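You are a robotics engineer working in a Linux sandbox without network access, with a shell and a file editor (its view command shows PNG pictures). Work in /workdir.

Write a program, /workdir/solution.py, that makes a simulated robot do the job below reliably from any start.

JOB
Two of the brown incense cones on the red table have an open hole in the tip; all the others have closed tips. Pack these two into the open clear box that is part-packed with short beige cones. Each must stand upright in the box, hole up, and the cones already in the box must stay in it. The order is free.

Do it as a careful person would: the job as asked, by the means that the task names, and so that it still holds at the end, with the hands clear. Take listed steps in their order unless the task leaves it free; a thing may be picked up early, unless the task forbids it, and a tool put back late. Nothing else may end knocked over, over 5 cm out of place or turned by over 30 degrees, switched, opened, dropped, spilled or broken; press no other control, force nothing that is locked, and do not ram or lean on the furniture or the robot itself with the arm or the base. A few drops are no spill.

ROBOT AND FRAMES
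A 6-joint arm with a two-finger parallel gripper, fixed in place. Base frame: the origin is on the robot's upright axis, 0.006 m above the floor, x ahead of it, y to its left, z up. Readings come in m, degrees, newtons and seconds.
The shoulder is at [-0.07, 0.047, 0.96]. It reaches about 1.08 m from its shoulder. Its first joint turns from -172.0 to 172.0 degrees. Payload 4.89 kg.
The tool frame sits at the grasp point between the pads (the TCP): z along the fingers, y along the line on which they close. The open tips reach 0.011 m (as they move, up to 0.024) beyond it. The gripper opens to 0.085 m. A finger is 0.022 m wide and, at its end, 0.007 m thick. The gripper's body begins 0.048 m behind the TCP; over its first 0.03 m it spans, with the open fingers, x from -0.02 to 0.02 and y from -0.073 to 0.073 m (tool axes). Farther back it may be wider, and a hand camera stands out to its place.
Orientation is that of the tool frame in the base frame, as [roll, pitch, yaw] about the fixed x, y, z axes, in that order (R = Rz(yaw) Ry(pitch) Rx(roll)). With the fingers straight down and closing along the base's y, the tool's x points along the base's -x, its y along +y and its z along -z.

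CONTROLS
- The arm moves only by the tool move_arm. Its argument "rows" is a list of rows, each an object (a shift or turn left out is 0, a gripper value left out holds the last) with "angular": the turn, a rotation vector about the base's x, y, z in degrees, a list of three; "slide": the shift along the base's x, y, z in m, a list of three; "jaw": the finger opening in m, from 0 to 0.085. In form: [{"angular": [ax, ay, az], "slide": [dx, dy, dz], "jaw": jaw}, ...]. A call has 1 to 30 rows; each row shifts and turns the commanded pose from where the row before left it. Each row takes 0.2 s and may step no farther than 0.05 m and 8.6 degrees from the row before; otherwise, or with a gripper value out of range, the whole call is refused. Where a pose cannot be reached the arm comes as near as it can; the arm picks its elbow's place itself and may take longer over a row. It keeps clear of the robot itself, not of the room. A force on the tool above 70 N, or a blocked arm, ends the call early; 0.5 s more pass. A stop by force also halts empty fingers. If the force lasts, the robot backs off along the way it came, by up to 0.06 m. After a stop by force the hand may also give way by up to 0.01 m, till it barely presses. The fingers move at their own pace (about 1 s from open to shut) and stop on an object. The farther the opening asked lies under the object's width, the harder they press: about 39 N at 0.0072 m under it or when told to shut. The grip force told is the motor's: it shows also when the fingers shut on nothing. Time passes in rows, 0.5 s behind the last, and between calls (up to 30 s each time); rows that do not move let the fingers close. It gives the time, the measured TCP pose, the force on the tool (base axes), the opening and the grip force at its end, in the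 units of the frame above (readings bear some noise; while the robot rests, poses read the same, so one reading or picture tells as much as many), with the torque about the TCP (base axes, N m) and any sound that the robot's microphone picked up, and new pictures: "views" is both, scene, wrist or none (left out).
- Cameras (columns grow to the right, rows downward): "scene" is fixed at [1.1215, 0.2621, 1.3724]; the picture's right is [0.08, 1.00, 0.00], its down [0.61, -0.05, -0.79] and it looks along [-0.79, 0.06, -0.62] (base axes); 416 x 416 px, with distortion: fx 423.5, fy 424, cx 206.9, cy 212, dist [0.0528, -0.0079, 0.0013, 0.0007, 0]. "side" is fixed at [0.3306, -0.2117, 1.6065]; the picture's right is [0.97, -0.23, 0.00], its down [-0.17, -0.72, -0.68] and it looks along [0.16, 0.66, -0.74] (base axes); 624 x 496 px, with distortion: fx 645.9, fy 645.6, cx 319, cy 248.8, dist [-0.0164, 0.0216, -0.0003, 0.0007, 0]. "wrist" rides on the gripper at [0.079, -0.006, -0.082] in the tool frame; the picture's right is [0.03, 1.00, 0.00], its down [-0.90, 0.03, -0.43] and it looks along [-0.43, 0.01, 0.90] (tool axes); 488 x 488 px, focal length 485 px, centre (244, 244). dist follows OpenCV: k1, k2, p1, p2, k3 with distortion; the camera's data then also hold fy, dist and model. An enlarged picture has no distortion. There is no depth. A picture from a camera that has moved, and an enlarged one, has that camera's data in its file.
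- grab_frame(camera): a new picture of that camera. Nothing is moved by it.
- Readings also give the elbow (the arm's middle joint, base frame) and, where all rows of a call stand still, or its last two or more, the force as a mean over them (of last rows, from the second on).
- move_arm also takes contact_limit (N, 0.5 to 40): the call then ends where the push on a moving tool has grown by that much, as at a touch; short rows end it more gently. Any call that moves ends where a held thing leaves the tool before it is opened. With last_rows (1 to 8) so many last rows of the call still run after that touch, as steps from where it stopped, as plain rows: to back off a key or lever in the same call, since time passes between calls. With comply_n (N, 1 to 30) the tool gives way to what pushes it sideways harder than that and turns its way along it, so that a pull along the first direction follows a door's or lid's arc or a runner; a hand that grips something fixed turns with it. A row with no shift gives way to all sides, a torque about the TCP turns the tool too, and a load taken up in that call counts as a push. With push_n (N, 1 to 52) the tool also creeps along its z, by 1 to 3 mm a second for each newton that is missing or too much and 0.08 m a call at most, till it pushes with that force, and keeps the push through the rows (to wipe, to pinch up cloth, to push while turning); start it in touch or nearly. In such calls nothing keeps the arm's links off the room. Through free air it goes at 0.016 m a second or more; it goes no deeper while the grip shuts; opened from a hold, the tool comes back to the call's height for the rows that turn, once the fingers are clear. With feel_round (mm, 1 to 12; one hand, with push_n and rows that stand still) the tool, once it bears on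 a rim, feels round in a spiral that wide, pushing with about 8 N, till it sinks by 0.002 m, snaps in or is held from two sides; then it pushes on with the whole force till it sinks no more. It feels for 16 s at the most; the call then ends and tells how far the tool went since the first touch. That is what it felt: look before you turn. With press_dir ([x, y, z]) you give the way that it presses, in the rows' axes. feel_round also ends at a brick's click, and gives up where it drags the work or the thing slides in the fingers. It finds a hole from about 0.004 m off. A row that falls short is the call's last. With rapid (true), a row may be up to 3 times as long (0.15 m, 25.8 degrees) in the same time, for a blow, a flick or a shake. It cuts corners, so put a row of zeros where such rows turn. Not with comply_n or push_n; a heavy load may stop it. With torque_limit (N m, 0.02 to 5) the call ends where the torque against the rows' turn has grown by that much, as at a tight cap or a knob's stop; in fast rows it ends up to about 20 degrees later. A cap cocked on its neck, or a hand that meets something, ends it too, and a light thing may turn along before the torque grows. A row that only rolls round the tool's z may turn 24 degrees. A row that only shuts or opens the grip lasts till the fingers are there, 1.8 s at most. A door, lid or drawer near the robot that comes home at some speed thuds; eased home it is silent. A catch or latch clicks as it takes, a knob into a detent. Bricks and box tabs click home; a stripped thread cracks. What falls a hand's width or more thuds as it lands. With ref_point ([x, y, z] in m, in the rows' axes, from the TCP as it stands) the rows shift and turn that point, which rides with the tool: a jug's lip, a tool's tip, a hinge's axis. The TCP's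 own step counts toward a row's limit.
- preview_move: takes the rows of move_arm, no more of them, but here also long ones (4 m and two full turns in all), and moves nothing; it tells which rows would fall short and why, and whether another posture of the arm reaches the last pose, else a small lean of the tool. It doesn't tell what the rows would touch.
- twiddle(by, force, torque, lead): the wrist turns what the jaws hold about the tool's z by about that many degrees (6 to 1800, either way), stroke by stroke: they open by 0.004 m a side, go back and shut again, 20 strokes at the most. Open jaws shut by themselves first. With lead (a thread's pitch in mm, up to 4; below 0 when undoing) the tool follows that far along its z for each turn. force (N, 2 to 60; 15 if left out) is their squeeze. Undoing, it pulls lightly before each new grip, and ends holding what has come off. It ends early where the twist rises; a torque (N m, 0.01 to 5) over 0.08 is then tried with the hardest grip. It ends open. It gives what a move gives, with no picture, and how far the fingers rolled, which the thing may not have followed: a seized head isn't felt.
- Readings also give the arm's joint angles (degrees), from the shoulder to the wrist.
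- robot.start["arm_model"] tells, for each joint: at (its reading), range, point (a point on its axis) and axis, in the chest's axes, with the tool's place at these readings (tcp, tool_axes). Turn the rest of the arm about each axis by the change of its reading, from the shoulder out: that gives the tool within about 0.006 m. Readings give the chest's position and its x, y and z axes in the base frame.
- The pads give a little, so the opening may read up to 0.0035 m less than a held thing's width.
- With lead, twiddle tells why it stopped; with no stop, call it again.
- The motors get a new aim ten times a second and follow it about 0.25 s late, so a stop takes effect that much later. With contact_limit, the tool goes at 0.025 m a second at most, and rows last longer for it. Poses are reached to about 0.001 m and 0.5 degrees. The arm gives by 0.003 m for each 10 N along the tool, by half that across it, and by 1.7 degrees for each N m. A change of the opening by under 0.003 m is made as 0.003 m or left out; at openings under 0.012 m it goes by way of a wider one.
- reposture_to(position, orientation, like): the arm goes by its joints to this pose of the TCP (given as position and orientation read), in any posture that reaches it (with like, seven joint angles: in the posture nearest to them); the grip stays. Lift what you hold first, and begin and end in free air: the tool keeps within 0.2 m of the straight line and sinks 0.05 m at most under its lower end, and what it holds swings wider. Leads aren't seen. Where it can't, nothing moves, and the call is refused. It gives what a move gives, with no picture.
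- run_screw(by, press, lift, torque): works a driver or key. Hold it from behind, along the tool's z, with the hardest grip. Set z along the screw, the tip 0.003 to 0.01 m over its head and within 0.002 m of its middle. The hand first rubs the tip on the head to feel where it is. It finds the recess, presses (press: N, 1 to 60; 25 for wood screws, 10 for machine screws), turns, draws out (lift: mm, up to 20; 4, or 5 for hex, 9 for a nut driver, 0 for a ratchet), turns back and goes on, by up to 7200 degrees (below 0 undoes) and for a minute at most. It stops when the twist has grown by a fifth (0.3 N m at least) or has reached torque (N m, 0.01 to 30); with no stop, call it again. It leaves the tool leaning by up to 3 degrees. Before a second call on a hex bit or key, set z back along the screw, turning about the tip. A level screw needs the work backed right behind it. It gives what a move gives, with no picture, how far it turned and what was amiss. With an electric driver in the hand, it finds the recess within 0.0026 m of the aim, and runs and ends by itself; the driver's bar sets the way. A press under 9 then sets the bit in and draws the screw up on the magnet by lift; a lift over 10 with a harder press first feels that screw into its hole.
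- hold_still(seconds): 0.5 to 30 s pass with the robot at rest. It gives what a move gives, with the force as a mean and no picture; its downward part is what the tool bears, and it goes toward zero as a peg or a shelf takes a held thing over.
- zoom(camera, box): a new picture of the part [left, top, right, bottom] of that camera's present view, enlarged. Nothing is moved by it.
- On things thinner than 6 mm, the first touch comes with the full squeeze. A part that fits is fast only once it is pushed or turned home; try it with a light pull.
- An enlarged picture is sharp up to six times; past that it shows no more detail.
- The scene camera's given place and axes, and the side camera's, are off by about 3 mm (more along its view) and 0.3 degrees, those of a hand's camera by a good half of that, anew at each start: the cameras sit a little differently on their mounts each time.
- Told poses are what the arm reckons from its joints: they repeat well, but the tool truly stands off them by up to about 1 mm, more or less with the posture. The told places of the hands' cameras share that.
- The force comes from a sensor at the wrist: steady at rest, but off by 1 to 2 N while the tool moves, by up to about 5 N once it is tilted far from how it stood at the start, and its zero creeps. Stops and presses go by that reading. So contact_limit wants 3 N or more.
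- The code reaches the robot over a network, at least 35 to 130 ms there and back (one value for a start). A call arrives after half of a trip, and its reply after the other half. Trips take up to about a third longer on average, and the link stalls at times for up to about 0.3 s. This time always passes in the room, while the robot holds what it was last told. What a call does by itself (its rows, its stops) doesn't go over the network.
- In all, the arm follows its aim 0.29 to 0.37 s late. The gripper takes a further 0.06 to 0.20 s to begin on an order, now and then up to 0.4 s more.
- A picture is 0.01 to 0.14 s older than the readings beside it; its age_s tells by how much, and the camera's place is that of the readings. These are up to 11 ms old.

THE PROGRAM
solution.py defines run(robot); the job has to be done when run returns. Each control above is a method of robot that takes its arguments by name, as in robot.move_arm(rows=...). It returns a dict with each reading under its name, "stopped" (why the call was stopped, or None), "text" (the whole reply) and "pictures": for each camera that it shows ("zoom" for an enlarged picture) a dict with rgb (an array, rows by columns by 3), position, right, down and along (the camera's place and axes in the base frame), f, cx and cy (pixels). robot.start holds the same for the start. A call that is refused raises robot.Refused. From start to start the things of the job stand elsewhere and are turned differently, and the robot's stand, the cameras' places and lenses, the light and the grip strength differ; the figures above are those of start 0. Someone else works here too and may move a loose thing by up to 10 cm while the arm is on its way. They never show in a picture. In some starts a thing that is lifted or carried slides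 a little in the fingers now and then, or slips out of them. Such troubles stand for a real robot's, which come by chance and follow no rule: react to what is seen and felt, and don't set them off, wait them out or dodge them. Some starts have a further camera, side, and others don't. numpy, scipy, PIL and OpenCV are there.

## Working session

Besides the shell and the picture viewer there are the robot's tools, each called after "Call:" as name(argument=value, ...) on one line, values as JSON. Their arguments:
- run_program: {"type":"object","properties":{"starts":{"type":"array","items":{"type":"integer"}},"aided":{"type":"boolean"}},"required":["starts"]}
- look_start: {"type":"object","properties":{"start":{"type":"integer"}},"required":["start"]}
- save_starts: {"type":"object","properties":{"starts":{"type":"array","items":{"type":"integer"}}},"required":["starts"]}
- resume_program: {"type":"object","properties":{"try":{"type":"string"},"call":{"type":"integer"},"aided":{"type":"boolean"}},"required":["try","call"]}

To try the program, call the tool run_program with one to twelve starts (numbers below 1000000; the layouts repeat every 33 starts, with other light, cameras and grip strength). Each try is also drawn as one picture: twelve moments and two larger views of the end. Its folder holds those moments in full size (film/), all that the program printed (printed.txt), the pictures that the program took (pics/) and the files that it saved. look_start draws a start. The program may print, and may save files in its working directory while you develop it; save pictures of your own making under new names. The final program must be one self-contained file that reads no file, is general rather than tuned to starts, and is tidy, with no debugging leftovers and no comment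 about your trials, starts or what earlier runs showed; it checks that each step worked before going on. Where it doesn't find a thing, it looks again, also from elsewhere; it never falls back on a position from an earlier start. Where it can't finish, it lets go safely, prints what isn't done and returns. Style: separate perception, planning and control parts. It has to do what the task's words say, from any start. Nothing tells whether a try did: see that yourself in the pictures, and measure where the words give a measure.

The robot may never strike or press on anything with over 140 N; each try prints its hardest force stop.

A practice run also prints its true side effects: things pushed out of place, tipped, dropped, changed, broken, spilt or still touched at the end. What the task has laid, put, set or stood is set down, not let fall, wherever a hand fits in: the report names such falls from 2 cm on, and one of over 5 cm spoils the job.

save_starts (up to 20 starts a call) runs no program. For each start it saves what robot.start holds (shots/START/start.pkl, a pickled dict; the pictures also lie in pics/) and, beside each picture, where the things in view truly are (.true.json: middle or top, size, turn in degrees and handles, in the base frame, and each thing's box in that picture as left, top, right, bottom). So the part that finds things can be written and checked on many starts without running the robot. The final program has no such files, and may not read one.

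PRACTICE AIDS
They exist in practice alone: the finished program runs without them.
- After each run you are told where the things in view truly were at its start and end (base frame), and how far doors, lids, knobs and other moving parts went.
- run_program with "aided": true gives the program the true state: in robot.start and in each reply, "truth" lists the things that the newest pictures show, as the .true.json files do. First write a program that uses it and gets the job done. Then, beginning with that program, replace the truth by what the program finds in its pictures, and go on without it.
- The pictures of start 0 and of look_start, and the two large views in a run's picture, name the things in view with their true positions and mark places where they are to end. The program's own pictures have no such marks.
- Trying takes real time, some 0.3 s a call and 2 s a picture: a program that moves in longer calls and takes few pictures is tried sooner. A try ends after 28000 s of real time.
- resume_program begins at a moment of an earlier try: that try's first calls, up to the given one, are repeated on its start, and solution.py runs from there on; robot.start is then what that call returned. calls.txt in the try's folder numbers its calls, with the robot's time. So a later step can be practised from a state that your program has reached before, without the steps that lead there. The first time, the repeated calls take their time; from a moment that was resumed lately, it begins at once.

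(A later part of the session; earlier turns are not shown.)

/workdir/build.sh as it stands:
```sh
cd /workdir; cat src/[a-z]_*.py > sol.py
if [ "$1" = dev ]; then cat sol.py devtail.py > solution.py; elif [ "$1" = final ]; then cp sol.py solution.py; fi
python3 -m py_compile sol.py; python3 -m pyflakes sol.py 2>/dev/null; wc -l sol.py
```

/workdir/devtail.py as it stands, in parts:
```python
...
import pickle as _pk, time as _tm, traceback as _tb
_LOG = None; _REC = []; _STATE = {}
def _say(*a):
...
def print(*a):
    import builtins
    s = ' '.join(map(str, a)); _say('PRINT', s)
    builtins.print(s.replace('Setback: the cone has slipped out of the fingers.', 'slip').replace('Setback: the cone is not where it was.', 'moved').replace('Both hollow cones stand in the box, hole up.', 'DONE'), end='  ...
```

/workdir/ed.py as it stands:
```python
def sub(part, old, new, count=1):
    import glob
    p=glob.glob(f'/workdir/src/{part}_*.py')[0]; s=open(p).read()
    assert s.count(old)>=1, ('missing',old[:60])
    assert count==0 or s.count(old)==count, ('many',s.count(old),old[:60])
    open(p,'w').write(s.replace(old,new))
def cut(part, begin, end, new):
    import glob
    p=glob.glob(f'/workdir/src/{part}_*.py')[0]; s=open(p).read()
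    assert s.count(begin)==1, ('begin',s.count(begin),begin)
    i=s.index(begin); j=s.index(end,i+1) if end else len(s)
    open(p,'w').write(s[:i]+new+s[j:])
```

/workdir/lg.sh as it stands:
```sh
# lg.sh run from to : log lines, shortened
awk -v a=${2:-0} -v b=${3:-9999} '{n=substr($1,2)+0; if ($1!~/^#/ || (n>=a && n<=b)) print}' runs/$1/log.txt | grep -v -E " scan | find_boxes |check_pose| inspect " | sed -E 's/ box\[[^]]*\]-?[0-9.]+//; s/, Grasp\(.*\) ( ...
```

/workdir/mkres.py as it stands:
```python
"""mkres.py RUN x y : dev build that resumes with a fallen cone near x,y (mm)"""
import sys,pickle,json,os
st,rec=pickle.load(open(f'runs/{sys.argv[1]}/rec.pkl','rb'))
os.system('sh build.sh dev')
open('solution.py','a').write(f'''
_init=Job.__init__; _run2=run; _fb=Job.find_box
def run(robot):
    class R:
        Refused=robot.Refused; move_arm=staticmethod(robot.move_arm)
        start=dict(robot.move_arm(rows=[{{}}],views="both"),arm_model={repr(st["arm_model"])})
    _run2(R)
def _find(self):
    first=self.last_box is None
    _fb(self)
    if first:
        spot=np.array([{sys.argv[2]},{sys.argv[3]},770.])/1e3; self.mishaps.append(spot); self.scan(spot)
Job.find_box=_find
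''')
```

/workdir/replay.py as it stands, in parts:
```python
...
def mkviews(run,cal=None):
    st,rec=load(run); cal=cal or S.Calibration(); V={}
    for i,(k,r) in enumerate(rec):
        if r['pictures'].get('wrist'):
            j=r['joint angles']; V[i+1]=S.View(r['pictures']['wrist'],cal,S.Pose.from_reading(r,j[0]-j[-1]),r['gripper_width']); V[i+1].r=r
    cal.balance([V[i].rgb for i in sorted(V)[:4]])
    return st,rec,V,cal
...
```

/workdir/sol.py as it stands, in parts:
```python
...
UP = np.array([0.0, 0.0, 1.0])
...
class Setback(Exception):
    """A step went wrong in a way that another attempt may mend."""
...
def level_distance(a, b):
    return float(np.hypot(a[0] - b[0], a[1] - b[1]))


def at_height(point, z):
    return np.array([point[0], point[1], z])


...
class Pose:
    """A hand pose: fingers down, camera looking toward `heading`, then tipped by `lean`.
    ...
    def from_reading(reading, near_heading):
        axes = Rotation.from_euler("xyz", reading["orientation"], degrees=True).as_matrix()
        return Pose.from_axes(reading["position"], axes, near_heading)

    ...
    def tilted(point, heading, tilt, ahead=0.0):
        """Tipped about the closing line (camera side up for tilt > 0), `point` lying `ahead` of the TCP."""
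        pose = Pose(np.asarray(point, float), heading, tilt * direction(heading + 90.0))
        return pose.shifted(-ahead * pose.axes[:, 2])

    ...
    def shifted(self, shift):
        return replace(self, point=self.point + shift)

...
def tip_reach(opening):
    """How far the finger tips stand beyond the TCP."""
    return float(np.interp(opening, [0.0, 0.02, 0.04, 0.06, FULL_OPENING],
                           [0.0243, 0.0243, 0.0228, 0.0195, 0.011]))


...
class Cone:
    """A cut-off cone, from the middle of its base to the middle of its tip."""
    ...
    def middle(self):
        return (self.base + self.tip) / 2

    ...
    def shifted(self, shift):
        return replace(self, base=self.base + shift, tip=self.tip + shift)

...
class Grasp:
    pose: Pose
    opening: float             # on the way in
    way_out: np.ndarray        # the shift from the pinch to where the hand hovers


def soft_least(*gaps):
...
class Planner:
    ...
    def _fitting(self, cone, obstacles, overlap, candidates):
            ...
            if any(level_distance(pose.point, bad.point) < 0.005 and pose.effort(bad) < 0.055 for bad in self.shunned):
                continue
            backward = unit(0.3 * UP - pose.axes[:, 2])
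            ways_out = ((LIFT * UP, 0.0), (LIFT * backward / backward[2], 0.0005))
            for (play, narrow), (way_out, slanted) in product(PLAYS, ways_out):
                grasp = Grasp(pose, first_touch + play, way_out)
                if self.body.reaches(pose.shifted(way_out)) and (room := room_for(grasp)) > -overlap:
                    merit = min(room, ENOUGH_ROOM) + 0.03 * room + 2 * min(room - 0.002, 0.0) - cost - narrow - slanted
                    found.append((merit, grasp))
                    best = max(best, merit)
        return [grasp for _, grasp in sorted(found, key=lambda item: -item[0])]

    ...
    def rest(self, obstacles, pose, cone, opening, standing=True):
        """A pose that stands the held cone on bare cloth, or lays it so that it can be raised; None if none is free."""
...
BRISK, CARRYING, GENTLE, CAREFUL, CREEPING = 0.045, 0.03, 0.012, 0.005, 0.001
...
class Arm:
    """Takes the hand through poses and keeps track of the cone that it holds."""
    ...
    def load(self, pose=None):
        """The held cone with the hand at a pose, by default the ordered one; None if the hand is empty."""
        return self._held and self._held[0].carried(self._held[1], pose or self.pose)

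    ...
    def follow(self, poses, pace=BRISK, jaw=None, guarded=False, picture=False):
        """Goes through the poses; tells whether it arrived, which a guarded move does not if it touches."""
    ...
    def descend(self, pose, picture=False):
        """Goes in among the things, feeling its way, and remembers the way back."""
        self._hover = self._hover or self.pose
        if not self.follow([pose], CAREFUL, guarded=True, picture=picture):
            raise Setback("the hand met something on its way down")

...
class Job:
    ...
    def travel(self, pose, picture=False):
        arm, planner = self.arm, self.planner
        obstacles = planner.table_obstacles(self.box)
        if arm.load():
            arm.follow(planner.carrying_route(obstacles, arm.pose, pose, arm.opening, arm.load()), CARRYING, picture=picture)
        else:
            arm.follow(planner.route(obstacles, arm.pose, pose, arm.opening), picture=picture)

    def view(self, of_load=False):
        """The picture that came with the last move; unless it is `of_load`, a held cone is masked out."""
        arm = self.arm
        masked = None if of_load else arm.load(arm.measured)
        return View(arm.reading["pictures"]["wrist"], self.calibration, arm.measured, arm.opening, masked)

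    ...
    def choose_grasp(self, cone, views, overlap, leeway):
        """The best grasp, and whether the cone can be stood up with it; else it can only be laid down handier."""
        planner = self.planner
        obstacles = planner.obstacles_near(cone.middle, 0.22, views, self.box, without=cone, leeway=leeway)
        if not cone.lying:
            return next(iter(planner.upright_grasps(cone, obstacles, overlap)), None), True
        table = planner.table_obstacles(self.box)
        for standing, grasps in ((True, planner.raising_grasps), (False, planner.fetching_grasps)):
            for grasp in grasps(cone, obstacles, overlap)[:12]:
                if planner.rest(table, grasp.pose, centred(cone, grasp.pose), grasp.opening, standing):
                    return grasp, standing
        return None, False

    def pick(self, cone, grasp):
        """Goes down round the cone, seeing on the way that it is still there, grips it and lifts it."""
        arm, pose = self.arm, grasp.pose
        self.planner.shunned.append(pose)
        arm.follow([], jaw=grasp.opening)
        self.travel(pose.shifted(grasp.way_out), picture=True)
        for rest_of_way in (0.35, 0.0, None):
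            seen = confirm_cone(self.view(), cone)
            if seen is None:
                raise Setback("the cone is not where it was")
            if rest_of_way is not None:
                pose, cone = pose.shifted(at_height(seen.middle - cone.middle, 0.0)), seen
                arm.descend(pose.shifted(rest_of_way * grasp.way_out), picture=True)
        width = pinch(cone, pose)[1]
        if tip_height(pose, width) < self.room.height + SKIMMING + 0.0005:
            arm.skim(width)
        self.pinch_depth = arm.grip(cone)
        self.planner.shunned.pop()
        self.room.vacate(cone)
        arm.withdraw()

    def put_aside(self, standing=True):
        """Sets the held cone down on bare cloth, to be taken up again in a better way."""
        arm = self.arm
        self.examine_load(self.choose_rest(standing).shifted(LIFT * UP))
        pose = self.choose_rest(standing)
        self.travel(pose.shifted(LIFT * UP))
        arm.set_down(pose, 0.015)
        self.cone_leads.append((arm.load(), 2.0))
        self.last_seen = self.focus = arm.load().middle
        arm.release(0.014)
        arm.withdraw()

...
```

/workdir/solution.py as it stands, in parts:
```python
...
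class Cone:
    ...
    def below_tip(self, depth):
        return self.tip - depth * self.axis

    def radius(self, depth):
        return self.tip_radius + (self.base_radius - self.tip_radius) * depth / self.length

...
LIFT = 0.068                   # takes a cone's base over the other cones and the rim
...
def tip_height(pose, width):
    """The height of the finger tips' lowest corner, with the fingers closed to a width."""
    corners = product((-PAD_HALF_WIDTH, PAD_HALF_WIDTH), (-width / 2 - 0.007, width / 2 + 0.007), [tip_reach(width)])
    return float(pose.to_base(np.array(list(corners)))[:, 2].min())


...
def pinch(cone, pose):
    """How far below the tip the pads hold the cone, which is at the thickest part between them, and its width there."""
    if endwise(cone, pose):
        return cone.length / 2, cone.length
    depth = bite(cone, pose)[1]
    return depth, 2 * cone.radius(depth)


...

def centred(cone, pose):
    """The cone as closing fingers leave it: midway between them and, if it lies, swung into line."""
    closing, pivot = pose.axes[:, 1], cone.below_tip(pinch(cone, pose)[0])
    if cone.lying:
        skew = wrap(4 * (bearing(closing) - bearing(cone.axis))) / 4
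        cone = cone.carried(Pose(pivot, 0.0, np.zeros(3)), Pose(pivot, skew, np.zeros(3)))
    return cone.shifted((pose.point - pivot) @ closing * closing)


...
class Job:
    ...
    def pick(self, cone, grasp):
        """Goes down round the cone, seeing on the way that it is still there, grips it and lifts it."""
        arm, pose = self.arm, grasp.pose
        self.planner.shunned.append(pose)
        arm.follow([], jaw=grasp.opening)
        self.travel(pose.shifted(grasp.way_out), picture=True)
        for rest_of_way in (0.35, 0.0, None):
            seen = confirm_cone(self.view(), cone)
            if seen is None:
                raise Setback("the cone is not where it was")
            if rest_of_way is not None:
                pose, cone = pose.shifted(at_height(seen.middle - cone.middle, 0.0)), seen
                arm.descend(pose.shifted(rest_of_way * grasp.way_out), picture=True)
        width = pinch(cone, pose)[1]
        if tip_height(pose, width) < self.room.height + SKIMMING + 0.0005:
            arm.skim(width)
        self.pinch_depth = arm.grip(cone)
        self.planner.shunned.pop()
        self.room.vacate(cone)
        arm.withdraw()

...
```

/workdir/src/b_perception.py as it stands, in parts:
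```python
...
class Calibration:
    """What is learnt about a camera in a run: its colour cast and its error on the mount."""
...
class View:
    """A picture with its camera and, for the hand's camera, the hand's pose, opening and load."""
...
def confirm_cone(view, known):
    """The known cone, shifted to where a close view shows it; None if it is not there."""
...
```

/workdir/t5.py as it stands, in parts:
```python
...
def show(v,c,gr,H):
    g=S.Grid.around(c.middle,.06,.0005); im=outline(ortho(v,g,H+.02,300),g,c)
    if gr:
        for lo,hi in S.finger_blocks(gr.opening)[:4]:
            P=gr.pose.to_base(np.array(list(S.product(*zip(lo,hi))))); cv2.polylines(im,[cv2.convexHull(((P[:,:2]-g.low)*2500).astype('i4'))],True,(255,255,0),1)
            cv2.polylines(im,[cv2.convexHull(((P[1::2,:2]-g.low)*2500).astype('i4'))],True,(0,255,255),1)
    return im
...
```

Call:
resume_program(try="018_start26", call=74, aided=true)

```text
start 26: the program ran to its end; ended at 3525 s after 929 calls; force stops 0; side effects: cone dark tipped; cone dark was dropped, not set down; picture: runs/025_start26/film.png
truly, at the start (base frame, m): dark hollow-tipped incense cone middle [0.574, 0.693, 0.786], turned 75.0 degrees; open box top [0.656, 0.255, 0.768], turned -56.0 degrees; dark hollow-tipped incense cone middle [0.563, 0.76, 0.789], turned -34.0 degrees; mottled tan incense cone middle [0.552, 0.386, 0.788], turned -49.0 degrees; mottled tan incense cone middle [0.518, 0.409, 0.782], turned -49.0 degrees; mottled tan incense cone middle [0.54, 0.406, 0.783], turned -49.0 degrees; mottled tan incense cone middle [0.563, 0.406, 0.788], turned -49.0 degrees; mottled tan incense cone middle [0.577, 0.388, 0.785], turned -49.0 degrees; mottled tan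 incense cone middle [0.591, 0.369, 0.784], turned -49.0 degrees; mottled tan incense cone middle [0.51, 0.429, 0.782], turned -49.0 degrees; mottled tan incense cone middle [0.599, 0.391, 0.787], turned -49.0 degrees; mottled tan incense cone middle [0.552, 0.425, 0.782], turned -49.0 degrees; mottled tan incense cone middle [0.532, 0.434, 0.782], turned -49.0 degrees; mottled tan incense cone middle [0.585, 0.409, 0.783], turned -49.0 degrees; mottled tan incense cone middle [0.615, 0.374, 0.788], turned -49.0 degrees; mottled tan incense cone middle [0.517, 0.451, 0.788], turned -49.0 degrees
truly, at the end (base frame, m): dark hollow-tipped incense cone middle [0.657, 0.215, 0.788], turned 58.0 degrees; open box top [0.656, 0.255, 0.768], turned -56.0 degrees; dark hollow-tipped incense cone middle [0.448, 0.61, 0.775], turned -104.0 degrees; pale slim incense cone middle [0.432, 0.596, 0.784], turned -48.0 degrees; pale slim incense cone middle [0.414, 0.606, 0.784], turned -49.0 degrees; pale slim incense cone middle [0.435, 0.627, 0.784], turned -48.0 degrees; pale slim incense cone middle [0.415, 0.584, 0.785], turned -49.0 degrees; pale slim incense cone middle [0.451, 0.591, 0.784], turned -47.0 degrees; pale slim incense cone middle [0.455, 0.629, 0.787], turned -48.0 degrees; pale slim incense cone middle [0.415, 0.632, 0.784], turned -48.0 degrees; pale slim incense cone middle [0.435, 0.576, 0.785], turned -48.0 degrees; pale slim incense cone middle [0.398, 0.62, 0.784], turned -49.0 degrees; pale slim incense cone middle [0.394, 0.597, 0.784], turned -49.0 degrees; pale slim incense cone middle [0.44, 0.647, 0.784], turned -48.0 degrees; pale slim incense cone middle [0.465, 0.575, 0.788], turned -50.0 degrees; pale slim incense cone middle [0.48, 0.595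, 0.788], turned -49.0 degrees
something on its way down. Setback: the hand met something on its way down. Setback: the hand met something on its way down. Setback: the hand met something on its way down. Setback: the hand met something on its way down. Setback: the hand met something on its way down. Setback: the hand met something on its way down. Setback: the hand met something on its way down. Setback: the hand met something on its way down. Setback: the hand met something on its way down. Setback: the hand met something on its way down. Setback: the hand met something on its way down. Setback: the hand met something on its way down. Setback: the hand met something on its way down. Setback: the hand met something on its way down. Setback: the hand met something on its way down. Setback: the hand met something on its way down. Setback: the hand met something on its way down. Setback: the hand met something on its way down. Setback: the hand met something on its way down. Setback: the hand met something on its way down. Setback: the hand met something on its way down. Setback: the hand met something on its way down. Setback: the hand met something on its way down. Setback: the hand met something on its way down. Setback: the hand met something on its way down. Setback: the hand met something on its way down. Setback: the hand met something on its way down. Setback: the hand met something on its way down. Setback: the hand met something on its way down. Setback: the hand met something on its way down. Setback: the hand met something on its way down. Setback: the hand met something on its way down. Setback: the hand met something on its way down. Setback: the hand met something on its way down. Setback: the hand met something on its way down. Setback: the hand met something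 on its way down. Setback: the hand met something on its way down. Setback: the hand met something on its way down. Setback: the hand met something on its way down. Setback: the hand met something on its way down. Setback: the hand met something on its way down. Setback: the hand met something on its way down. Setback: the hand met something on its way down. Setback: the hand met something on its way down. Setback: the hand met something on its way down. Setback: the hand met something on its way down. Setback: the hand met something on its way down. Setback: the hand met something on its way down. Setback: the hand met something on its way down. Not done: 1 of 2 hollow cones are packed; too many attempts went wrong.
```

```bash
cd /workdir && sh lg.sh 025_start26 0 999 150 | grep -E "fitting -> \[G|touch" | awk 'NR<=10 || NR%10<2' | cut -c1-120; cat > t6.py <<'EOF'
from t5 import *
import re
run=sys.argv[1]; ims=[]
L=[l for l in open(f'runs/{run}/log.txt') if 'measure_lying_cone -> Cone' in l]
for k in map(int,sys.argv[2:]):
    l=L[k]; n=int(l.split()[0][1:]); q=re.search(r'b=(\[.*?\]) d=(\[.*?\]) r=(.*?)/(.*?)\)',l); b=np.array(eval(q[1]))/1e3
    c=S.Cone(b,b+np.array(eval(q[2]))/1e3,float(q[3])/1e3,float(q[4])/1e3)
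    st,rec,V,cal=mkviews(run) if 0 else (None,)*4
    if not ims: st,rec=load(run); cal=S.Calibration()
    r=rec[n-1][1]; j=r['joint angles']; v=S.View(r['pictures']['wrist'],cal,S.Pose.from_reading(r,j[0]-j[-1]),r['gripper_width']); print(n,l[:120])
    ims.append(show(v,c,None,c.middle[2]-.02))
cv2.imwrite('my/g.png',np.hstack(ims))
EOF
python3 t6.py 025_start26 0 1 5 -1
```

```text
#27 _fitting -> [Grasp(Pose([424,617,802] h=-15 tilt=-47/-0) o=31) +19] 
#31 t 297.7 [0.4232,0.6165,0.8263] jaw None w 0.0311 0.0 F [1.0,0.6,1.2] row 3: touch
#42 _fitting -> [Grasp(Pose([424,616,802] h=165 tilt=47/0) o=31) +16] 
#47 t 351.0 [0.4235,0.6155,0.8212] jaw None w 0.0308 0.1 F [0.8,0.6,1.1] row 4: touch
#59 _fitting -> [Grasp(Pose([434,614,801] h=-15 tilt=-47/0) o=34) +29] 
#63 t 404.6 [0.4335,0.6136,0.8236] jaw None w 0.0344 0.0 F [1.3,0.1,0.5] row 3: touch
#74 _fitting -> [Grasp(Pose([439,612,803] h=-9 tilt=0/0) o=32) +1611] 
#78 t 463.6 [0.4358,0.6135,0.8255] jaw None w 0.0319 0.1 F [0.9,0.3,1.5] row 3: touch
#89 _fitting -> [Grasp(Pose([439,612,803] h=171 tilt=0/0) o=32) +1392] 
#94 t 527.5 [0.4384,0.6127,0.8257] jaw None w 0.0319 0.4 F [0.1,0.6,1.1] row 3: touch
#106 _fitting -> [Grasp(Pose([445,612,802] h=-9 tilt=14/0) o=32) +1361] 
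#172 t 836.8 [0.433,0.6132,0.8279] jaw None w 0.0297 0.5 F [-0.1,0.5,1.6] row 10: touch
#183 _fitting -> [Grasp(Pose([466,608,801] h=-9 tilt=-16/0) o=38) +987] 
#243 t 1119.8 [0.446,0.6116,0.8301] jaw None w 0.0339 0.0 F [0.5,0.3,1.9] row 10: touch
#254 _fitting -> [Grasp(Pose([481,606,802] h=-9 tilt=14/-0) o=38) +637] 
#316 t 1388.7 [0.4708,0.6083,0.8267] jaw None w 0.0311 0.1 F [-0.3,0.1,1.7] row 10: touch
#328 _fitting -> [Grasp(Pose([450,604,797] h=84 tilt=0/0) o=62) +347] 
#390 t 1656.3 [0.4726,0.6157,0.8277] jaw None w 0.04 0.1 F [0.2,0.0,1.1] row 10: touch
#401 _fitting -> [Grasp(Pose([450,617,796] h=85 tilt=0/0) o=61) +179] 
#472 t 1940.8 [0.4724,0.616,0.8259] jaw None w 0.0395 0.0 F [-0.1,0.5,1.7] row 10: touch
#484 _fitting -> [Grasp(Pose([469,616,799] h=-14 tilt=-19/-14) o=45) +51] 
#554 t 2214.7 [0.4715,0.6122,0.8195] jaw None w 0.0372 0.1 F [-1.1,0.9,1.5] row 3: touch
#565 _fitting -> [Grasp(Pose([471,612,798] h=189 tilt=13/14) o=45) +23] 
#629 t 2478.8 [0.4791,0.6146,0.8177] jaw None w 0.0319 0.0 F [-0.9,0.9,1.4] row 3: touch
#640 _fitting -> [Grasp(Pose([449,617,794] h=-95 tilt=0/0) o=61) +45] 
#702 t 2744.6 [0.4704,0.606,0.8299] jaw None w 0.0325 0.6 F [-0.3,0.4,2.6] row 9: touch
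#714 _fitting -> [Grasp(Pose([478,613,798] h=173 tilt=-14/14) o=32) +5] 
#778 t 2998.7 [0.4796,0.6133,0.8246] jaw None w 0.0451 0.8 F [-0.8,0.7,2.2] row 10: touch
#789 _fitting -> [Grasp(Pose([477,612,798] h=162 tilt=-11/14) o=44) +11] 
#853 t 3267.9 [0.4203,0.6108,0.8231] jaw None w 0.0297 0.1 F [-0.5,-0.3,1.8] row 10: touch
#864 _fitting -> [Grasp(Pose([470,614,797] h=-28 tilt=-19/-7) o=44) +5] 
#927 t 3523.7 [0.4304,0.6083,0.8208] jaw None w 0.0367 0.2 F [0.4,-0.3,3.0] row 2: touchTraceback (most recent call last):
  File "/workdir/t6.py", line 6, in <module>
    l=L[k]; n=int(l.split()[0][1:]); q=re.search(r'b=(\[.*?\]) d=(\[.*?\]) r=(.*?)/(.*?)\)',l); b=np.array(eval(q[1]))/1e3
      ~^^^
IndexError: list index out of range
```

```bash
cd /workdir && sed -i "s/'measure_lying_cone -> Cone'/'measure_lying_cone  -> Cone'/" t6.py && python3 t6.py 025_start26 0 1 3 -1
```

```text
14 #14 measure_lying_cone  -> Cone(b=[472.5, 603.7, 790.5] d=[-43.3, 11.5, 1.5] r=12.0/4.9) (0.8s) TRUE [451, 609, 789]t93 Traceback (most recent call last):
  File "/workdir/t6.py", line 10, in <module>
    r=rec[n-1][1]; j=r['joint angles']; v=S.View(r['pictures']['wrist'],cal,S.Pose.from_reading(r,j[0]-j[-1]),r['gripper_width']); print(n,l[:120])
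      ~~~^^^^^
TypeError: 'NoneType' object is not subscriptable
```

```bash
cd /workdir && sed -i "/mkviews(run) if 0/d" t6.py && python3 t6.py 025_start26 0 1 3 -1
```

```text
14 #14 measure_lying_cone  -> Cone(b=[472.5, 603.7, 790.5] d=[-43.3, 11.5, 1.5] r=12.0/4.9) (0.8s) TRUE [451, 609, 789]t93 
38 #38 measure_lying_cone  -> Cone(b=[472.3, 603.3, 789.8] d=[-43.3, 11.7, 1.7] r=11.7/4.9) (0.8s) TRUE [451, 609, 789]t93 
70 #70 measure_lying_cone  -> Cone(b=[472.6, 607.2, 783.3] d=[-44.0, 6.9, 2.3] r=11.3/5.1) (0.8s) TRUE [451, 611, 783]t79 [
918 #918 measure_lying_cone  -> Cone(b=[471.2, 608.4, 777.9] d=[-45.0, 3.5, -4.0] r=11.6/5.1) (0.9s) TRUE [448, 610, 775]t98
```

View /workdir/my/g.png

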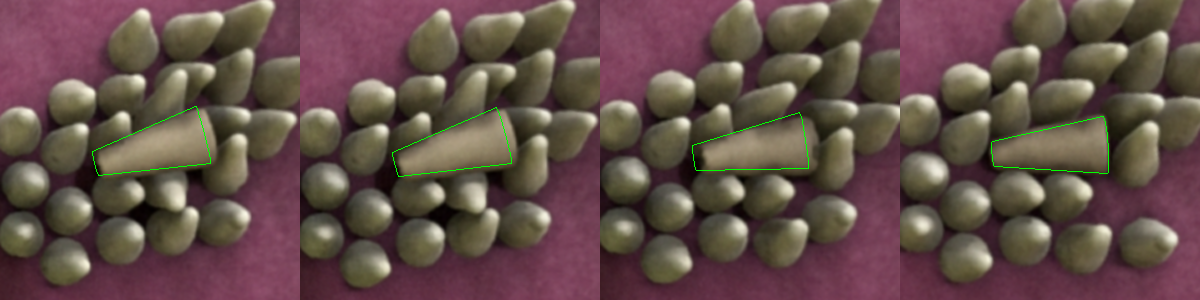

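```bash
cd /workdir && cat > e1.py <<'EOF'
from ed import *
sub('c','''    way_out: np.ndarray        # the shift from the pinch to where the hand hovers
''','''    way_out: np.ndarray        # the shift from the pinch to where the hand hovers
    parting: bool = False      # the fingers go in shut and ease the neighbours aside as they open
''')
sub('c','''                    found.append((merit, grasp))
''','''                    found.append((merit, replace(grasp, parting=cone.lying and room < -0.003)))
''')
sub('e','''            for grasp in grasps(cone, obstacles, overlap)[:12]:
                if planner.rest(''','''            for grasp in grasps(cone, obstacles, min(overlap, 0.002) if standing else overlap)[:12]:
                if planner.rest(''')
sub('e','''        arm.follow([], jaw=grasp.opening)
        self.travel(pose.shifted(grasp.way_out), picture=True)
        for rest_of_way in (0.35, 0.0, None):
            seen = confirm_cone(self.view(), cone)
            if seen is None:
                raise Setback("the cone is not where it was")
            if rest_of_way is not None:
                pose, cone = pose.shifted(at_height(seen.middle - cone.middle, 0.0)), seen
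                arm.descend(pose.shifted(rest_of_way * grasp.way_out), picture=True)
''','''        arm.follow([], jaw=0.001 if grasp.parting else grasp.opening)
        self.travel(pose.shifted(grasp.way_out), picture=True)
        for rest_of_way in (0.33, 0.0):
            seen = self.confirm(cone)
            pose, cone = pose.shifted(at_height(seen.middle - cone.middle, 0.0)), seen
            if grasp.parting and not rest_of_way:
                arm.follow([], jaw=grasp.opening)
            arm.descend(pose.shifted(rest_of_way * grasp.way_out), picture=True)
        self.confirm(cone)
''')
sub('e','''    def put_aside(self''','''    def confirm(self, cone):
        seen = confirm_cone(self.view(), cone)
        if seen is None:
            raise Setback("the cone is not where it was")
        return seen

    def put_aside(self''')
EOF
python3 e1.py; sed -i 's/^_LOG = None; /ATTEMPTS = 24\n_LOG = None; /' devtail.py; sed -i "s/\.replace('Both hollow/.replace('Setback: the hand met something on its way down.', 'met').replace('Setback: the cone has slid in the fingers.', 'slid').replace('Both hollow/" devtail.py; python3 mkres.py 018_start26 451 609
```

```text
1925 sol.py
```

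Call:
resume_program(try="018_start26", call=74, aided=true)

```text
start 26: the program ran to its end; ended at 1689 s after 391 calls; force stops 0; side effects: cone dark tipped; cone dark was dropped, not set down; picture: runs/026_start26/film.png
truly, at the start (base frame, m): dark hollow-tipped incense cone middle [0.574, 0.693, 0.786], turned 75.0 degrees; open box top [0.656, 0.255, 0.768], turned -56.0 degrees; dark hollow-tipped incense cone middle [0.563, 0.76, 0.789], turned -34.0 degrees; mottled tan incense cone middle [0.552, 0.386, 0.788], turned -49.0 degrees; mottled tan incense cone middle [0.518, 0.409, 0.782], turned -49.0 degrees; mottled tan incense cone middle [0.54, 0.406, 0.783], turned -49.0 degrees; mottled tan incense cone middle [0.563, 0.406, 0.788], turned -49.0 degrees; mottled tan incense cone middle [0.577, 0.388, 0.785], turned -49.0 degrees; mottled tan incense cone middle [0.591, 0.369, 0.784], turned -49.0 degrees; mottled tan incense cone middle [0.51, 0.429, 0.782], turned -49.0 degrees; mottled tan incense cone middle [0.599, 0.391, 0.787], turned -49.0 degrees; mottled tan incense cone middle [0.552, 0.425, 0.782], turned -49.0 degrees; mottled tan incense cone middle [0.532, 0.434, 0.782], turned -49.0 degrees; mottled tan incense cone middle [0.585, 0.409, 0.783], turned -49.0 degrees; mottled tan incense cone middle [0.615, 0.374, 0.788], turned -49.0 degrees; mottled tan incense cone middle [0.517, 0.451, 0.788], turned -49.0 degrees
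truly, at the end (base frame, m): dark hollow-tipped incense cone middle [0.657, 0.215, 0.788], turned 58.0 degrees; open box top [0.656, 0.255, 0.768], turned -56.0 degrees; dark hollow-tipped incense cone middle [0.449, 0.611, 0.778], turned -94.0 degrees; pale slim incense cone middle [0.485, 0.615, 0.788], turned -49.0 degrees; pale slim incense cone middle [0.479, 0.595, 0.788], turned -49.0 degrees; pale slim incense cone middle [0.456, 0.629, 0.787], turned -49.0 degrees; pale slim incense cone middle [0.5, 0.598, 0.786], turned -49.0 degrees; pale slim incense cone middle [0.453, 0.592, 0.784], turned -47.0 degrees; pale slim incense cone middle [0.465, 0.576, 0.788], turned -49.0 degrees; pale slim incense cone middle [0.483, 0.637, 0.786], turned -49.0 degrees; pale slim incense cone middle [0.485, 0.576, 0.784], turned -49.0 degrees; pale slim incense cone middle [0.463, 0.649, 0.784], turned -50.0 degrees; pale slim incense cone middle [0.437, 0.627, 0.785], turned -49.0 degrees; pale slim incense cone middle [0.433, 0.599, 0.784], turned -46.0 degrees; pale slim incense cone middle [0.508, 0.576, 0.787], turned -49.0 degrees; pale slim incense cone middle [0.436, 0.579, 0.785], turned -47.0 degrees
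met moved met moved moved met met met met met met met moved moved met moved met met met moved moved met met met Not done: 1 of 2 hollow cones are packed; too many attempts went wrong.
```

```bash
cd /workdir && sh lg.sh 026_start26 0 125 150 | grep -E "^#" | grep -E "fitting -> \[G|touch|lying_cone ->|confirm_cone -> None|jaw 0.0" | cut -c1-130
```

```text
#14 lying_cone -> Cone(b=[472.4,603.7,790.7] d=[-43.4,11.5,1.4] r=11.9/5.0) TRUE [451,609,789]t93 [657,215,788]t0
#27 _fitting -> [Grasp(Pose([433,614,809] h=-15 tilt=-16/0) o=32) +6116] 
#32 t 327.8 [0.4329,0.6151,0.825] jaw None w 0.0319 0.1 F [0.1,0.2,1.5] row 4: touch
#39 lying_cone -> Cone(b=[472.3,603.5,789.3] d=[-43.3,11.7,2.6] r=11.8/4.8) TRUE [451,609,788]t94 [657,215,788]t0
#43 _fitting -> [Grasp(Pose([435,614,810] h=-15 tilt=14/-0) o=30) +7022] 
#46 confirm_cone -> None TRUE [451,609,788]t94 [657,215,788]t0
#53 lying_cone -> Cone(b=[472.3,603.5,789.3] d=[-43.1,11.7,2.5] r=11.8/4.9) TRUE [451,609,788]t94 [657,215,788]t0
#57 _fitting -> [Grasp(Pose([439,612,810] h=-15 tilt=0/0) o=24) +7260] 
#62 t 463.6 [0.4391,0.6123,0.8264] jaw None w 0.0241 0.3 F [0.3,-0.3,1.8] row 3: touch
#69 lying_cone -> Cone(b=[472.4,603.6,789.2] d=[-43.5,11.5,1.5] r=11.8/5.0) TRUE [451,609,788]t94 [657,215,788]t0
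#73 _fitting -> [Grasp(Pose([445,611,808] h=-15 tilt=14/0) o=33) +6246] 
#76 confirm_cone -> None TRUE [451,609,788]t94 [657,215,788]t0
#83 lying_cone -> Cone(b=[472.4,603.8,790.2] d=[-43.4,11.2,1.0] r=11.9/4.9) TRUE [451,609,788]t94 [657,215,788]t0
#87 _fitting -> [Grasp(Pose([429,615,810] h=-14 tilt=0/0) o=29) +7550] 
#90 confirm_cone -> None TRUE [451,609,788]t94 [657,215,788]t0
#97 lying_cone -> Cone(b=[472.4,603.7,789.6] d=[-43.5,11.4,1.3] r=11.8/4.9) TRUE [451,609,788]t94 [657,215,788]t0
#101 _fitting -> [Grasp(Pose([429,615,809] h=165 tilt=0/0) o=29) +6944] 
#107 t 673.6 [0.425,0.6155,0.826] jaw None w 0.0288 0.0 F [0.0,0.0,1.8] row 3: touch
#114 lying_cone -> Cone(b=[472.6,603.7,789.7] d=[-43.6,11.3,1.6] r=11.6/5.1) TRUE [451,609,788]t94 [657,215,788]t0
#119 _fitting -> [Grasp(Pose([433,614,808] h=166 tilt=16/0) o=32) +6775] 
#124 t 749.5 [0.4311,0.6114,0.8288] jaw None w 0.0319 0.3 F [0.6,0.1,2.0] row 3: touch
```

```bash
cd /workdir && cat > e1.py <<'EOF'
from ed import *
sub('c','parting=cone.lying and room < -0.003','parting=cone.lying and room < 0.0')
cut('e','''        arm.follow([], jaw=0.001 if''','''        width = pinch(cone, pose)[1]''','''        arm.follow([], jaw=grasp.opening)
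        self.travel(pose.shifted(grasp.way_out), picture=True)
        for rest_of_way in (0.7 if grasp.parting else 0.35, 0.0):
            seen = self.confirm(cone)
            pose, cone = pose.shifted(at_height(seen.middle - cone.middle, 0.0)), seen
            if grasp.parting and not rest_of_way:
                arm.follow([], jaw=0.001)
                arm.descend(pose.shifted(share_to_clear(cone, pose) * grasp.way_out))
                arm.follow([], jaw=grasp.opening)
            arm.descend(pose.shifted(rest_of_way * grasp.way_out), picture=True)
        self.confirm(cone)
''')
sub('c','''def centred(cone, pose):''','''def share_to_clear(cone, pose):
    """The share of the way out at which shut fingers just clear a lying cone."""
    depth = pinch(cone, pose)[0]
    return (cone.below_tip(depth)[2] + cone.radius(depth) + 0.002 - tip_height(pose, 0.0)) / LIFT


def centred(cone, pose):''')
EOF
python3 e1.py; python3 mkres.py 018_start26 451 609; sed -i 's/^ATTEMPTS = 24/ATTEMPTS = 12/' solution.py
```

```text
1933 sol.py
```

Call:
resume_program(try="018_start26", call=74, aided=true)

```text
start 26: the program ran to its end; ended at 1252 s after 377 calls; force stops 0; side effects: cone dark tipped; cone pale tipped; cone pale tipped; cone basin was pushed out of place; cone pale was pushed out of place; cone pale was pushed out of place; picture: runs/027_start26/film.png
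truly, at the start (base frame, m): dark hollow-tipped incense cone middle [0.574, 0.693, 0.786], turned 75.0 degrees; open box top [0.656, 0.255, 0.768], turned -56.0 degrees; dark hollow-tipped incense cone middle [0.563, 0.76, 0.789], turned -34.0 degrees; mottled tan incense cone middle [0.552, 0.386, 0.788], turned -49.0 degrees; mottled tan incense cone middle [0.518, 0.409, 0.782], turned -49.0 degrees; mottled tan incense cone middle [0.54, 0.406, 0.783], turned -49.0 degrees; mottled tan incense cone middle [0.563, 0.406, 0.788], turned -49.0 degrees; mottled tan incense cone middle [0.577, 0.388, 0.785], turned -49.0 degrees; mottled tan incense cone middle [0.591, 0.369, 0.784], turned -49.0 degrees; mottled tan incense cone middle [0.51, 0.429, 0.782], turned -49.0 degrees; mottled tan incense cone middle [0.599, 0.391, 0.787], turned -49.0 degrees; mottled tan incense cone middle [0.552, 0.425, 0.782], turned -49.0 degrees; mottled tan incense cone middle [0.532, 0.434, 0.782], turned -49.0 degrees; mottled tan incense cone middle [0.585, 0.409, 0.783], turned -49.0 degrees; mottled tan incense cone middle [0.615, 0.374, 0.788], turned -49.0 degrees; mottled tan incense cone middle [0.517, 0.451, 0.788], turned -49.0 degrees
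truly, at the end (base frame, m): dark hollow-tipped incense cone middle [0.657, 0.215, 0.788], turned 58.0 degrees; open box top [0.656, 0.255, 0.768], turned -56.0 degrees; dark hollow-tipped incense cone middle [0.444, 0.491, 0.775], turned -70.0 degrees; pale slim incense cone middle [0.447, 0.552, 0.785], turned -47.0 degrees; mottled tan incense cone middle [0.503, 0.468, 0.782], turned -49.0 degrees; pale slim incense cone middle [0.469, 0.549, 0.786], turned -52.0 degrees; mottled tan incense cone middle [0.511, 0.49, 0.782], turned -49.0 degrees; pale slim incense cone middle [0.408, 0.567, 0.785], turned -85.0 degrees; pale slim incense cone middle [0.49, 0.554, 0.789], turned -50.0 degrees; pale slim incense cone middle [0.441, 0.572, 0.785], turned -53.0 degrees; mottled tan incense cone middle [0.517, 0.451, 0.788], turned -49.0 degrees; mottled tan incense cone middle [0.52, 0.51, 0.782], turned -49.0 degrees; pale slim incense cone middle [0.469, 0.57, 0.788], turned -57.0 degrees; mottled tan incense cone middle [0.525, 0.473, 0.782], turned -49.0 degrees; mottled tan incense cone middle [0.51, 0.429, 0.782], turned -49.0 degrees; pale slim incense cone middle [0.42, 0.572, 0.775], turned 21.0 degrees
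met met met met met met met met met met slip Not done: 1 of 2 hollow cones are packed; too many attempts went wrong.
```

```bash
cd /workdir && sh lg.sh 027_start26 0 200 150 | grep -E "^#" | grep -E "fitting -> \[G|touch|confirm_cone -> None|jaw 0.0" | cut -c1-100 | head -24
```

```text
#134 _fitting -> [Grasp(Pose([907,203,795] h=65 tilt=-0/7) o=26) +293] 
#138 t 522.9 [0.9095,0.2006,0.8688] jaw None w 0.0255 0.0 F [-1.4,2.1,1.2] row 3: touch
#183 _fitting -> [Grasp(Pose([433,617,809] h=-14 tilt=-16/-7) o=32) +6971] 
#190 t 673.0 [0.434,0.6166,0.8194] jaw None w 0.0319 0.1 F [0.8,0.2,1.8] row 4: touch
```

```bash
cd /workdir && grep -E "inspect|lying_cone  ->" runs/027_start26/log.txt | sed -E 's/ box\[.*//; s/\([0-9.]+s\)//; s/, /,/g; s/measure_//; s/ r=11.8.6.2.*//' | awk '{n=substr($1,2)+0; if(n<=183) print}' | grep -v -E "> None" | cut -c1-100 | head -40; sh lg.sh 027_start26 183 400 150 | grep -E "^#" | grep -E "fitting -> \[G|touch|confirm_cone -> None|jaw 0.0" | cut -c1-90
```

```text
#14 lying_cone  -> Cone(b=[472.2,603.8,790.6] d=[-43.1,11.2,1.8] r=11.9/4.9)  TRUE [451,609,789]t93 
#14 inspect [Cone(b=[477.0,602.1,780.4] d=[-40.4,14.7,-5.6]
#26 inspect [Cone(b=[800.1,120.1,765.8] d=[0.0,0.0,43.0]
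#30 inspect [Cone(b=[353.6,874.4,780.4] d=[-37.2,-21.5,-5.6]
#34 inspect [Cone(b=[142.5,674.0,780.4] d=[27.6,-32.9,-5.6]
#38 inspect [Cone(b=[213.8,765.9,780.4] d=[37.2,21.5,-5.6]
#42 inspect [Cone(b=[359.3,913.1,780.4] d=[-27.6,-32.9,-5.6]
#46 inspect [Cone(b=[194.2,733.0,780.4] d=[-7.5,42.3,-5.6]
#50 inspect [Cone(b=[179.7,772.9,780.4] d=[42.3,7.5,-5.6]
#54 inspect [Cone(b=[120.0,678.6,780.4] d=[27.6,32.9,-5.6]
#58 inspect [Cone(b=[445.5,640.5,765.8] d=[0.0,0.0,43.0]
#62 inspect [Cone(b=[465.7,1006.8,780.4] d=[-21.5,-37.2,-5.6]
#66 inspect [Cone(b=[404.3,998.6,780.4] d=[-27.6,-32.9,-5.6]
#70 inspect [Cone(b=[108.6,689.0,780.4] d=[-27.6,-32.9,-5.6]
#74 inspect [Cone(b=[56.6,573.7,780.4] d=[40.4,14.7,-5.6]
#78 inspect [Cone(b=[401.7,1024.0,780.4] d=[40.4,-14.7,-5.6]
#82 inspect [Cone(b=[92.4,656.3,780.4] d=[-37.2,-21.5,-5.6]
#86 inspect [Cone(b=[19.1,566.2,780.4] d=[40.4,14.7,-5.6]
#90 inspect [Cone(b=[-7.4,563.8,780.4] d=[42.3,7.5,-5.6]
#94 inspect [Cone(b=[23.5,821.3,780.4] d=[-7.5,-42.3,-5.6]
#98 inspect [Cone(b=[774.8,307.5,780.4] d=[27.6,32.9,-5.6]
#102 inspect [Cone(b=[791.6,287.6,780.4] d=[32.9,27.6,-5.6]
#106 inspect [Cone(b=[985.8,364.6,780.4] d=[-40.4,14.7,-5.6]
#110 inspect [Cone(b=[846.4,229.3,780.4] d=[7.5,42.3,-5.6]
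#114 inspect [Cone(b=[839.3,336.5,780.4] d=[21.5,-37.2,-5.6]
#118 inspect [Cone(b=[878.8,182.3,780.4] d=[-21.5,37.2,-5.6]
#122 inspect [Cone(b=[756.5,196.4,780.4] d=[7.5,-42.3,-5.6]
#126 inspect [Cone(b=[841.9,149.6,780.4] d=[-40.4,-14.7,-5.6]
#130 lying_cone  -> Cone(b=[891.2,176.9,777.5] d=[15.3,33.2,-5.1] r=11.5/6.3)  TRUE [451,609,789]t93
#130 inspect [Cone(b=[889.2,167.2,780.4] d=[14.7,40.4,-5.6]
#145 inspect [Cone(b=[992.3,167.7,780.4] d=[32.9,-27.6,-5.6]
#149 inspect [Cone(b=[890.4,169.6,780.4] d=[14.7,40.4,-5.6]
#153 inspect [Cone(b=[1046.6,192.8,780.4] d=[-27.6,-32.9,-5.6]
#157 inspect [Cone(b=[880.0,181.7,780.4] d=[-21.5,37.2,-5.6]
#161 inspect [Cone(b=[930.8,66.3,780.4] d=[0.0,43.0,-5.6]
#165 inspect [Cone(b=[847.5,228.7,780.4] d=[7.5,42.3,-5.6]
#170 inspect [Cone(b=[956.0,132.2,780.4] d=[21.5,37.2,-5.6]
#174 inspect [Cone(b=[927.7,271.2,780.4] d=[-32.9,-27.6,-5.6]
#179 inspect [Cone(b=[655.9,219.0,765.8] d=[0.0,0.0,43.0]
#183 _fitting -> [Grasp(Pose([433,617,809] h=-14 tilt=-16/-7) o=32) +6971] 
#190 t 673.0 [0.434,0.6166,0.8194] jaw None w 0.0319 0.1 F [0.8,0.2,1.8] row 4: touch
#201 _fitting -> [Grasp(Pose([439,614,805] h=-16 tilt=0/0) o=32) +4614] 
#208 t 746.0 [0.4395,0.6151,0.8109] jaw None w 0.0319 0.2 F [-0.4,0.5,1.0] row 5: touch
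#219 _fitting -> [Grasp(Pose([467,608,795] h=-12 tilt=-16/0) o=32) +55] 
#224 t 794.7 [0.4663,0.6085,0.831] jaw None w 0.0 16.6 F [-0.1,0.6,1.9] row 5: touch
#235 _fitting -> [Grasp(Pose([448,610,797] h=-10 tilt=28/7) o=33) +25] 
#242 t 848.9 [0.4465,0.6091,0.8123] jaw None w 0.0328 0.1 F [0.1,1.1,0.9] row 3: touch
#253 _fitting -> [Grasp(Pose([431,610,799] h=-8 tilt=27/15) o=28) +7] 
#260 t 904.0 [0.4306,0.611,0.8095] jaw None w 0.028 0.1 F [-0.5,1.0,1.0] row 3: touch
#271 _fitting -> [Grasp(Pose([434,621,799] h=-14 tilt=27/-15) o=28) +29] 
#278 t 959.3 [0.4329,0.6198,0.81] jaw None w 0.0288 0.0 F [0.1,0.7,-0.2] row 3: touch
#289 _fitting -> [Grasp(Pose([418,619,795] h=-11 tilt=-16/0) o=29) +347] 
#296 t 1014.8 [0.4154,0.6188,0.8064] jaw None w 0.0288 0.0 F [0.4,0.6,2.3] row 4: touch
#307 _fitting -> [Grasp(Pose([424,617,794] h=-11 tilt=0/0) o=29) +375] 
#314 t 1071.9 [0.4234,0.6178,0.807] jaw None w 0.0288 0.1 F [0.2,0.5,1.3] row 3: touch
#325 _fitting -> [Grasp(Pose([418,620,795] h=167 tilt=16/0) o=29) +361] 
#332 t 1132.5 [0.4209,0.6189,0.8061] jaw None w 0.0288 0.3 F [0.0,0.6,2.0] row 3: touch
#344 _fitting -> [Grasp(Pose([425,618,793] h=168 tilt=0/0) o=21) +607] 
#352 t 1197.3 [0.4249,0.6184,0.7906] jaw None w 0.0221 0.0 F [-0.4,1.1,1.8] row 5: touch
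#354 t 1200.2 [0.4246,0.6166,0.7909] jaw 0.0 w 0.014 20.0 F [-0.3,0.5,1.8] []
#359 t 1213.8 [0.4251,0.4831,0.7911] jaw None w 0.014 19.9 F [0.0,0.4,2.3] row 21: touch
#366 _fitting -> [Grasp(Pose([433,486,793] h=26 tilt=-47/0) o=34) +213] 
#371 t 1245.2 [0.4358,0.4869,0.7902] jaw None w 0.0336 0.0 F [1.1,-0.1,2.1] row 9: touch
#373 t 1248.2 [0.4366,0.4877,0.7915] jaw 0.0 w 0.0193 19.9 F [0.3,0.0,1.2] []
```

```bash
cd /workdir && cat > exp3.py <<'EOF'

def run(robot):
    arm=Arm(robot)
    def true():
        t=min([t for t in arm.reading['truth'] if 'hollow' in t['name']],key=lambda t:level_distance(t['centre'],arm.pose.point),default=None); return t and (t['centre'],t['tilt'])
    def go(tag,*a,**k):
        try: s=arm.follow(*a,picture=True,**k)
        except Setback: s=arm.reading['stopped'][:50]
        if tag: print(tag,arm.reading['position'][2],arm.opening,arm.reading['ft_force'][2],true())
    for above in (.003,.005,.007,.009):
        p=Pose.tilted(np.array([.4393,.4666,.7814+above]),103.,0.,tip_reach(0))
        go('',[p.shifted(.04*UP)],jaw=0.03); go('',[p],CAREFUL)
        go('',[],jaw=0.)
        go(f'lift{above}',[p.shifted(.012*UP)],CAREFUL)
        go('',[p],CAREFUL); go('',[],jaw=.03)
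EOF
cat sol.py exp3.py > solution.py; python3 - <<'EOF'
import json,glob,collections
C=collections.Counter()
for f in glob.glob('/workdir/shots/*/pics/*.true.json'):
    D=json.load(open(f)); D=D if isinstance(D,list) else D.get('things',D)
    for t in D:
        if 'hollow' in t['name'] or 'basin' in t['name']: C[t['name'][:10],tuple(t['size'])]+=1
print(sorted(C.items()))
EOF
```

```text
[(('dark hollo', (0.024, 0.024, 0.04)), 120), (('dark hollo', (0.024, 0.024, 0.046)), 120)]
```

Call:
resume_program(try="022_start3", call=101, aided=true)

```text
start 3: the program ran to its end; ended at 317 s after 24 calls; force stops 0; side effects: cone dark tipped; the hand isn't clear of cone dark; picture: runs/028_start3/film.png
truly, at the start (base frame, m): dark hollow-tipped incense cone middle [0.553, 0.729, 0.79], turned 105.0 degrees; open box top [0.69, 0.278, 0.772], turned -48.0 degrees; dark hollow-tipped incense cone middle [0.3, 0.686, 0.793], turned 51.0 degrees; pale slim incense cone middle [0.389, 0.546, 0.788], turned 3.0 degrees; pale slim incense cone middle [0.359, 0.591, 0.788], turned -34.0 degrees; pale slim incense cone middle [0.417, 0.56, 0.788], turned -33.0 degrees; mottled tan incense cone middle [0.517, 0.444, 0.786], turned -44.0 degrees; pale slim incense cone middle [0.472, 0.533, 0.791], turned -32.0 degrees; mottled tan incense cone middle [0.506, 0.482, 0.786], turned -44.0 degrees; mottled tan incense cone middle [0.528, 0.424, 0.786], turned -44.0 degrees; pale slim incense cone middle [0.44, 0.568, 0.788], turned -44.0 degrees; mottled tan incense cone middle [0.522, 0.466, 0.791], turned -44.0 degrees; pale slim incense cone middle [0.366, 0.62, 0.791], turned -44.0 degrees; pale slim incense cone middle [0.463, 0.566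, 0.79], turned -44.0 degrees; pale slim incense cone middle [0.405, 0.611, 0.788], turned -44.0 degrees; mottled tan incense cone middle [0.513, 0.504, 0.786], turned -44.0 degrees
truly, at the end (base frame, m): dark hollow-tipped incense cone middle [0.449, 0.451, 0.78], turned -136.0 degrees; open box top [0.69, 0.278, 0.772], turned -48.0 degrees; dark hollow-tipped incense cone middle [0.3, 0.686, 0.793], turned 51.0 degrees; mottled tan incense cone middle [0.506, 0.482, 0.786], turned -44.0 degrees; pale slim incense cone middle [0.472, 0.533, 0.791], turned -32.0 degrees; mottled tan incense cone middle [0.522, 0.466, 0.791], turned -44.0 degrees; mottled tan incense cone middle [0.517, 0.444, 0.786], turned -44.0 degrees; mottled tan incense cone middle [0.513, 0.504, 0.786], turned -44.0 degrees; mottled tan incense cone middle [0.529, 0.489, 0.786], turned -44.0 degrees; pale slim incense cone middle [0.389, 0.546, 0.788], turned 3.0 degrees; pale slim incense cone middle [0.417, 0.56, 0.788], turned -33.0 degrees; mottled tan incense cone middle [0.528, 0.424, 0.786], turned -44.0 degrees; mottled tan incense cone middle [0.519, 0.525, 0.786], turned -44.0 degrees; pale slim incense cone middle [0.44, 0.568, 0.788], turned -44.0 degrees; mottled tan incense cone middle [0.539, 0.451, 0.786], turned -44.0 degrees; pale slim incense cone middle [0.463, 0.566, 0.79], turned -44.0 degrees
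lift0.003 0.8204 0.0 -0.7 ([0.446, 0.45, 0.78], 97)
lift0.005 0.8228 0.0 -0.4 ([0.448, 0.451, 0.78], 97)
lift0.007 0.8246 0.0 -0.3 ([0.449, 0.451, 0.78], 97)
lift0.009 0.8266 0.0 -0.3 ([0.449, 0.451, 0.78], 97)
```

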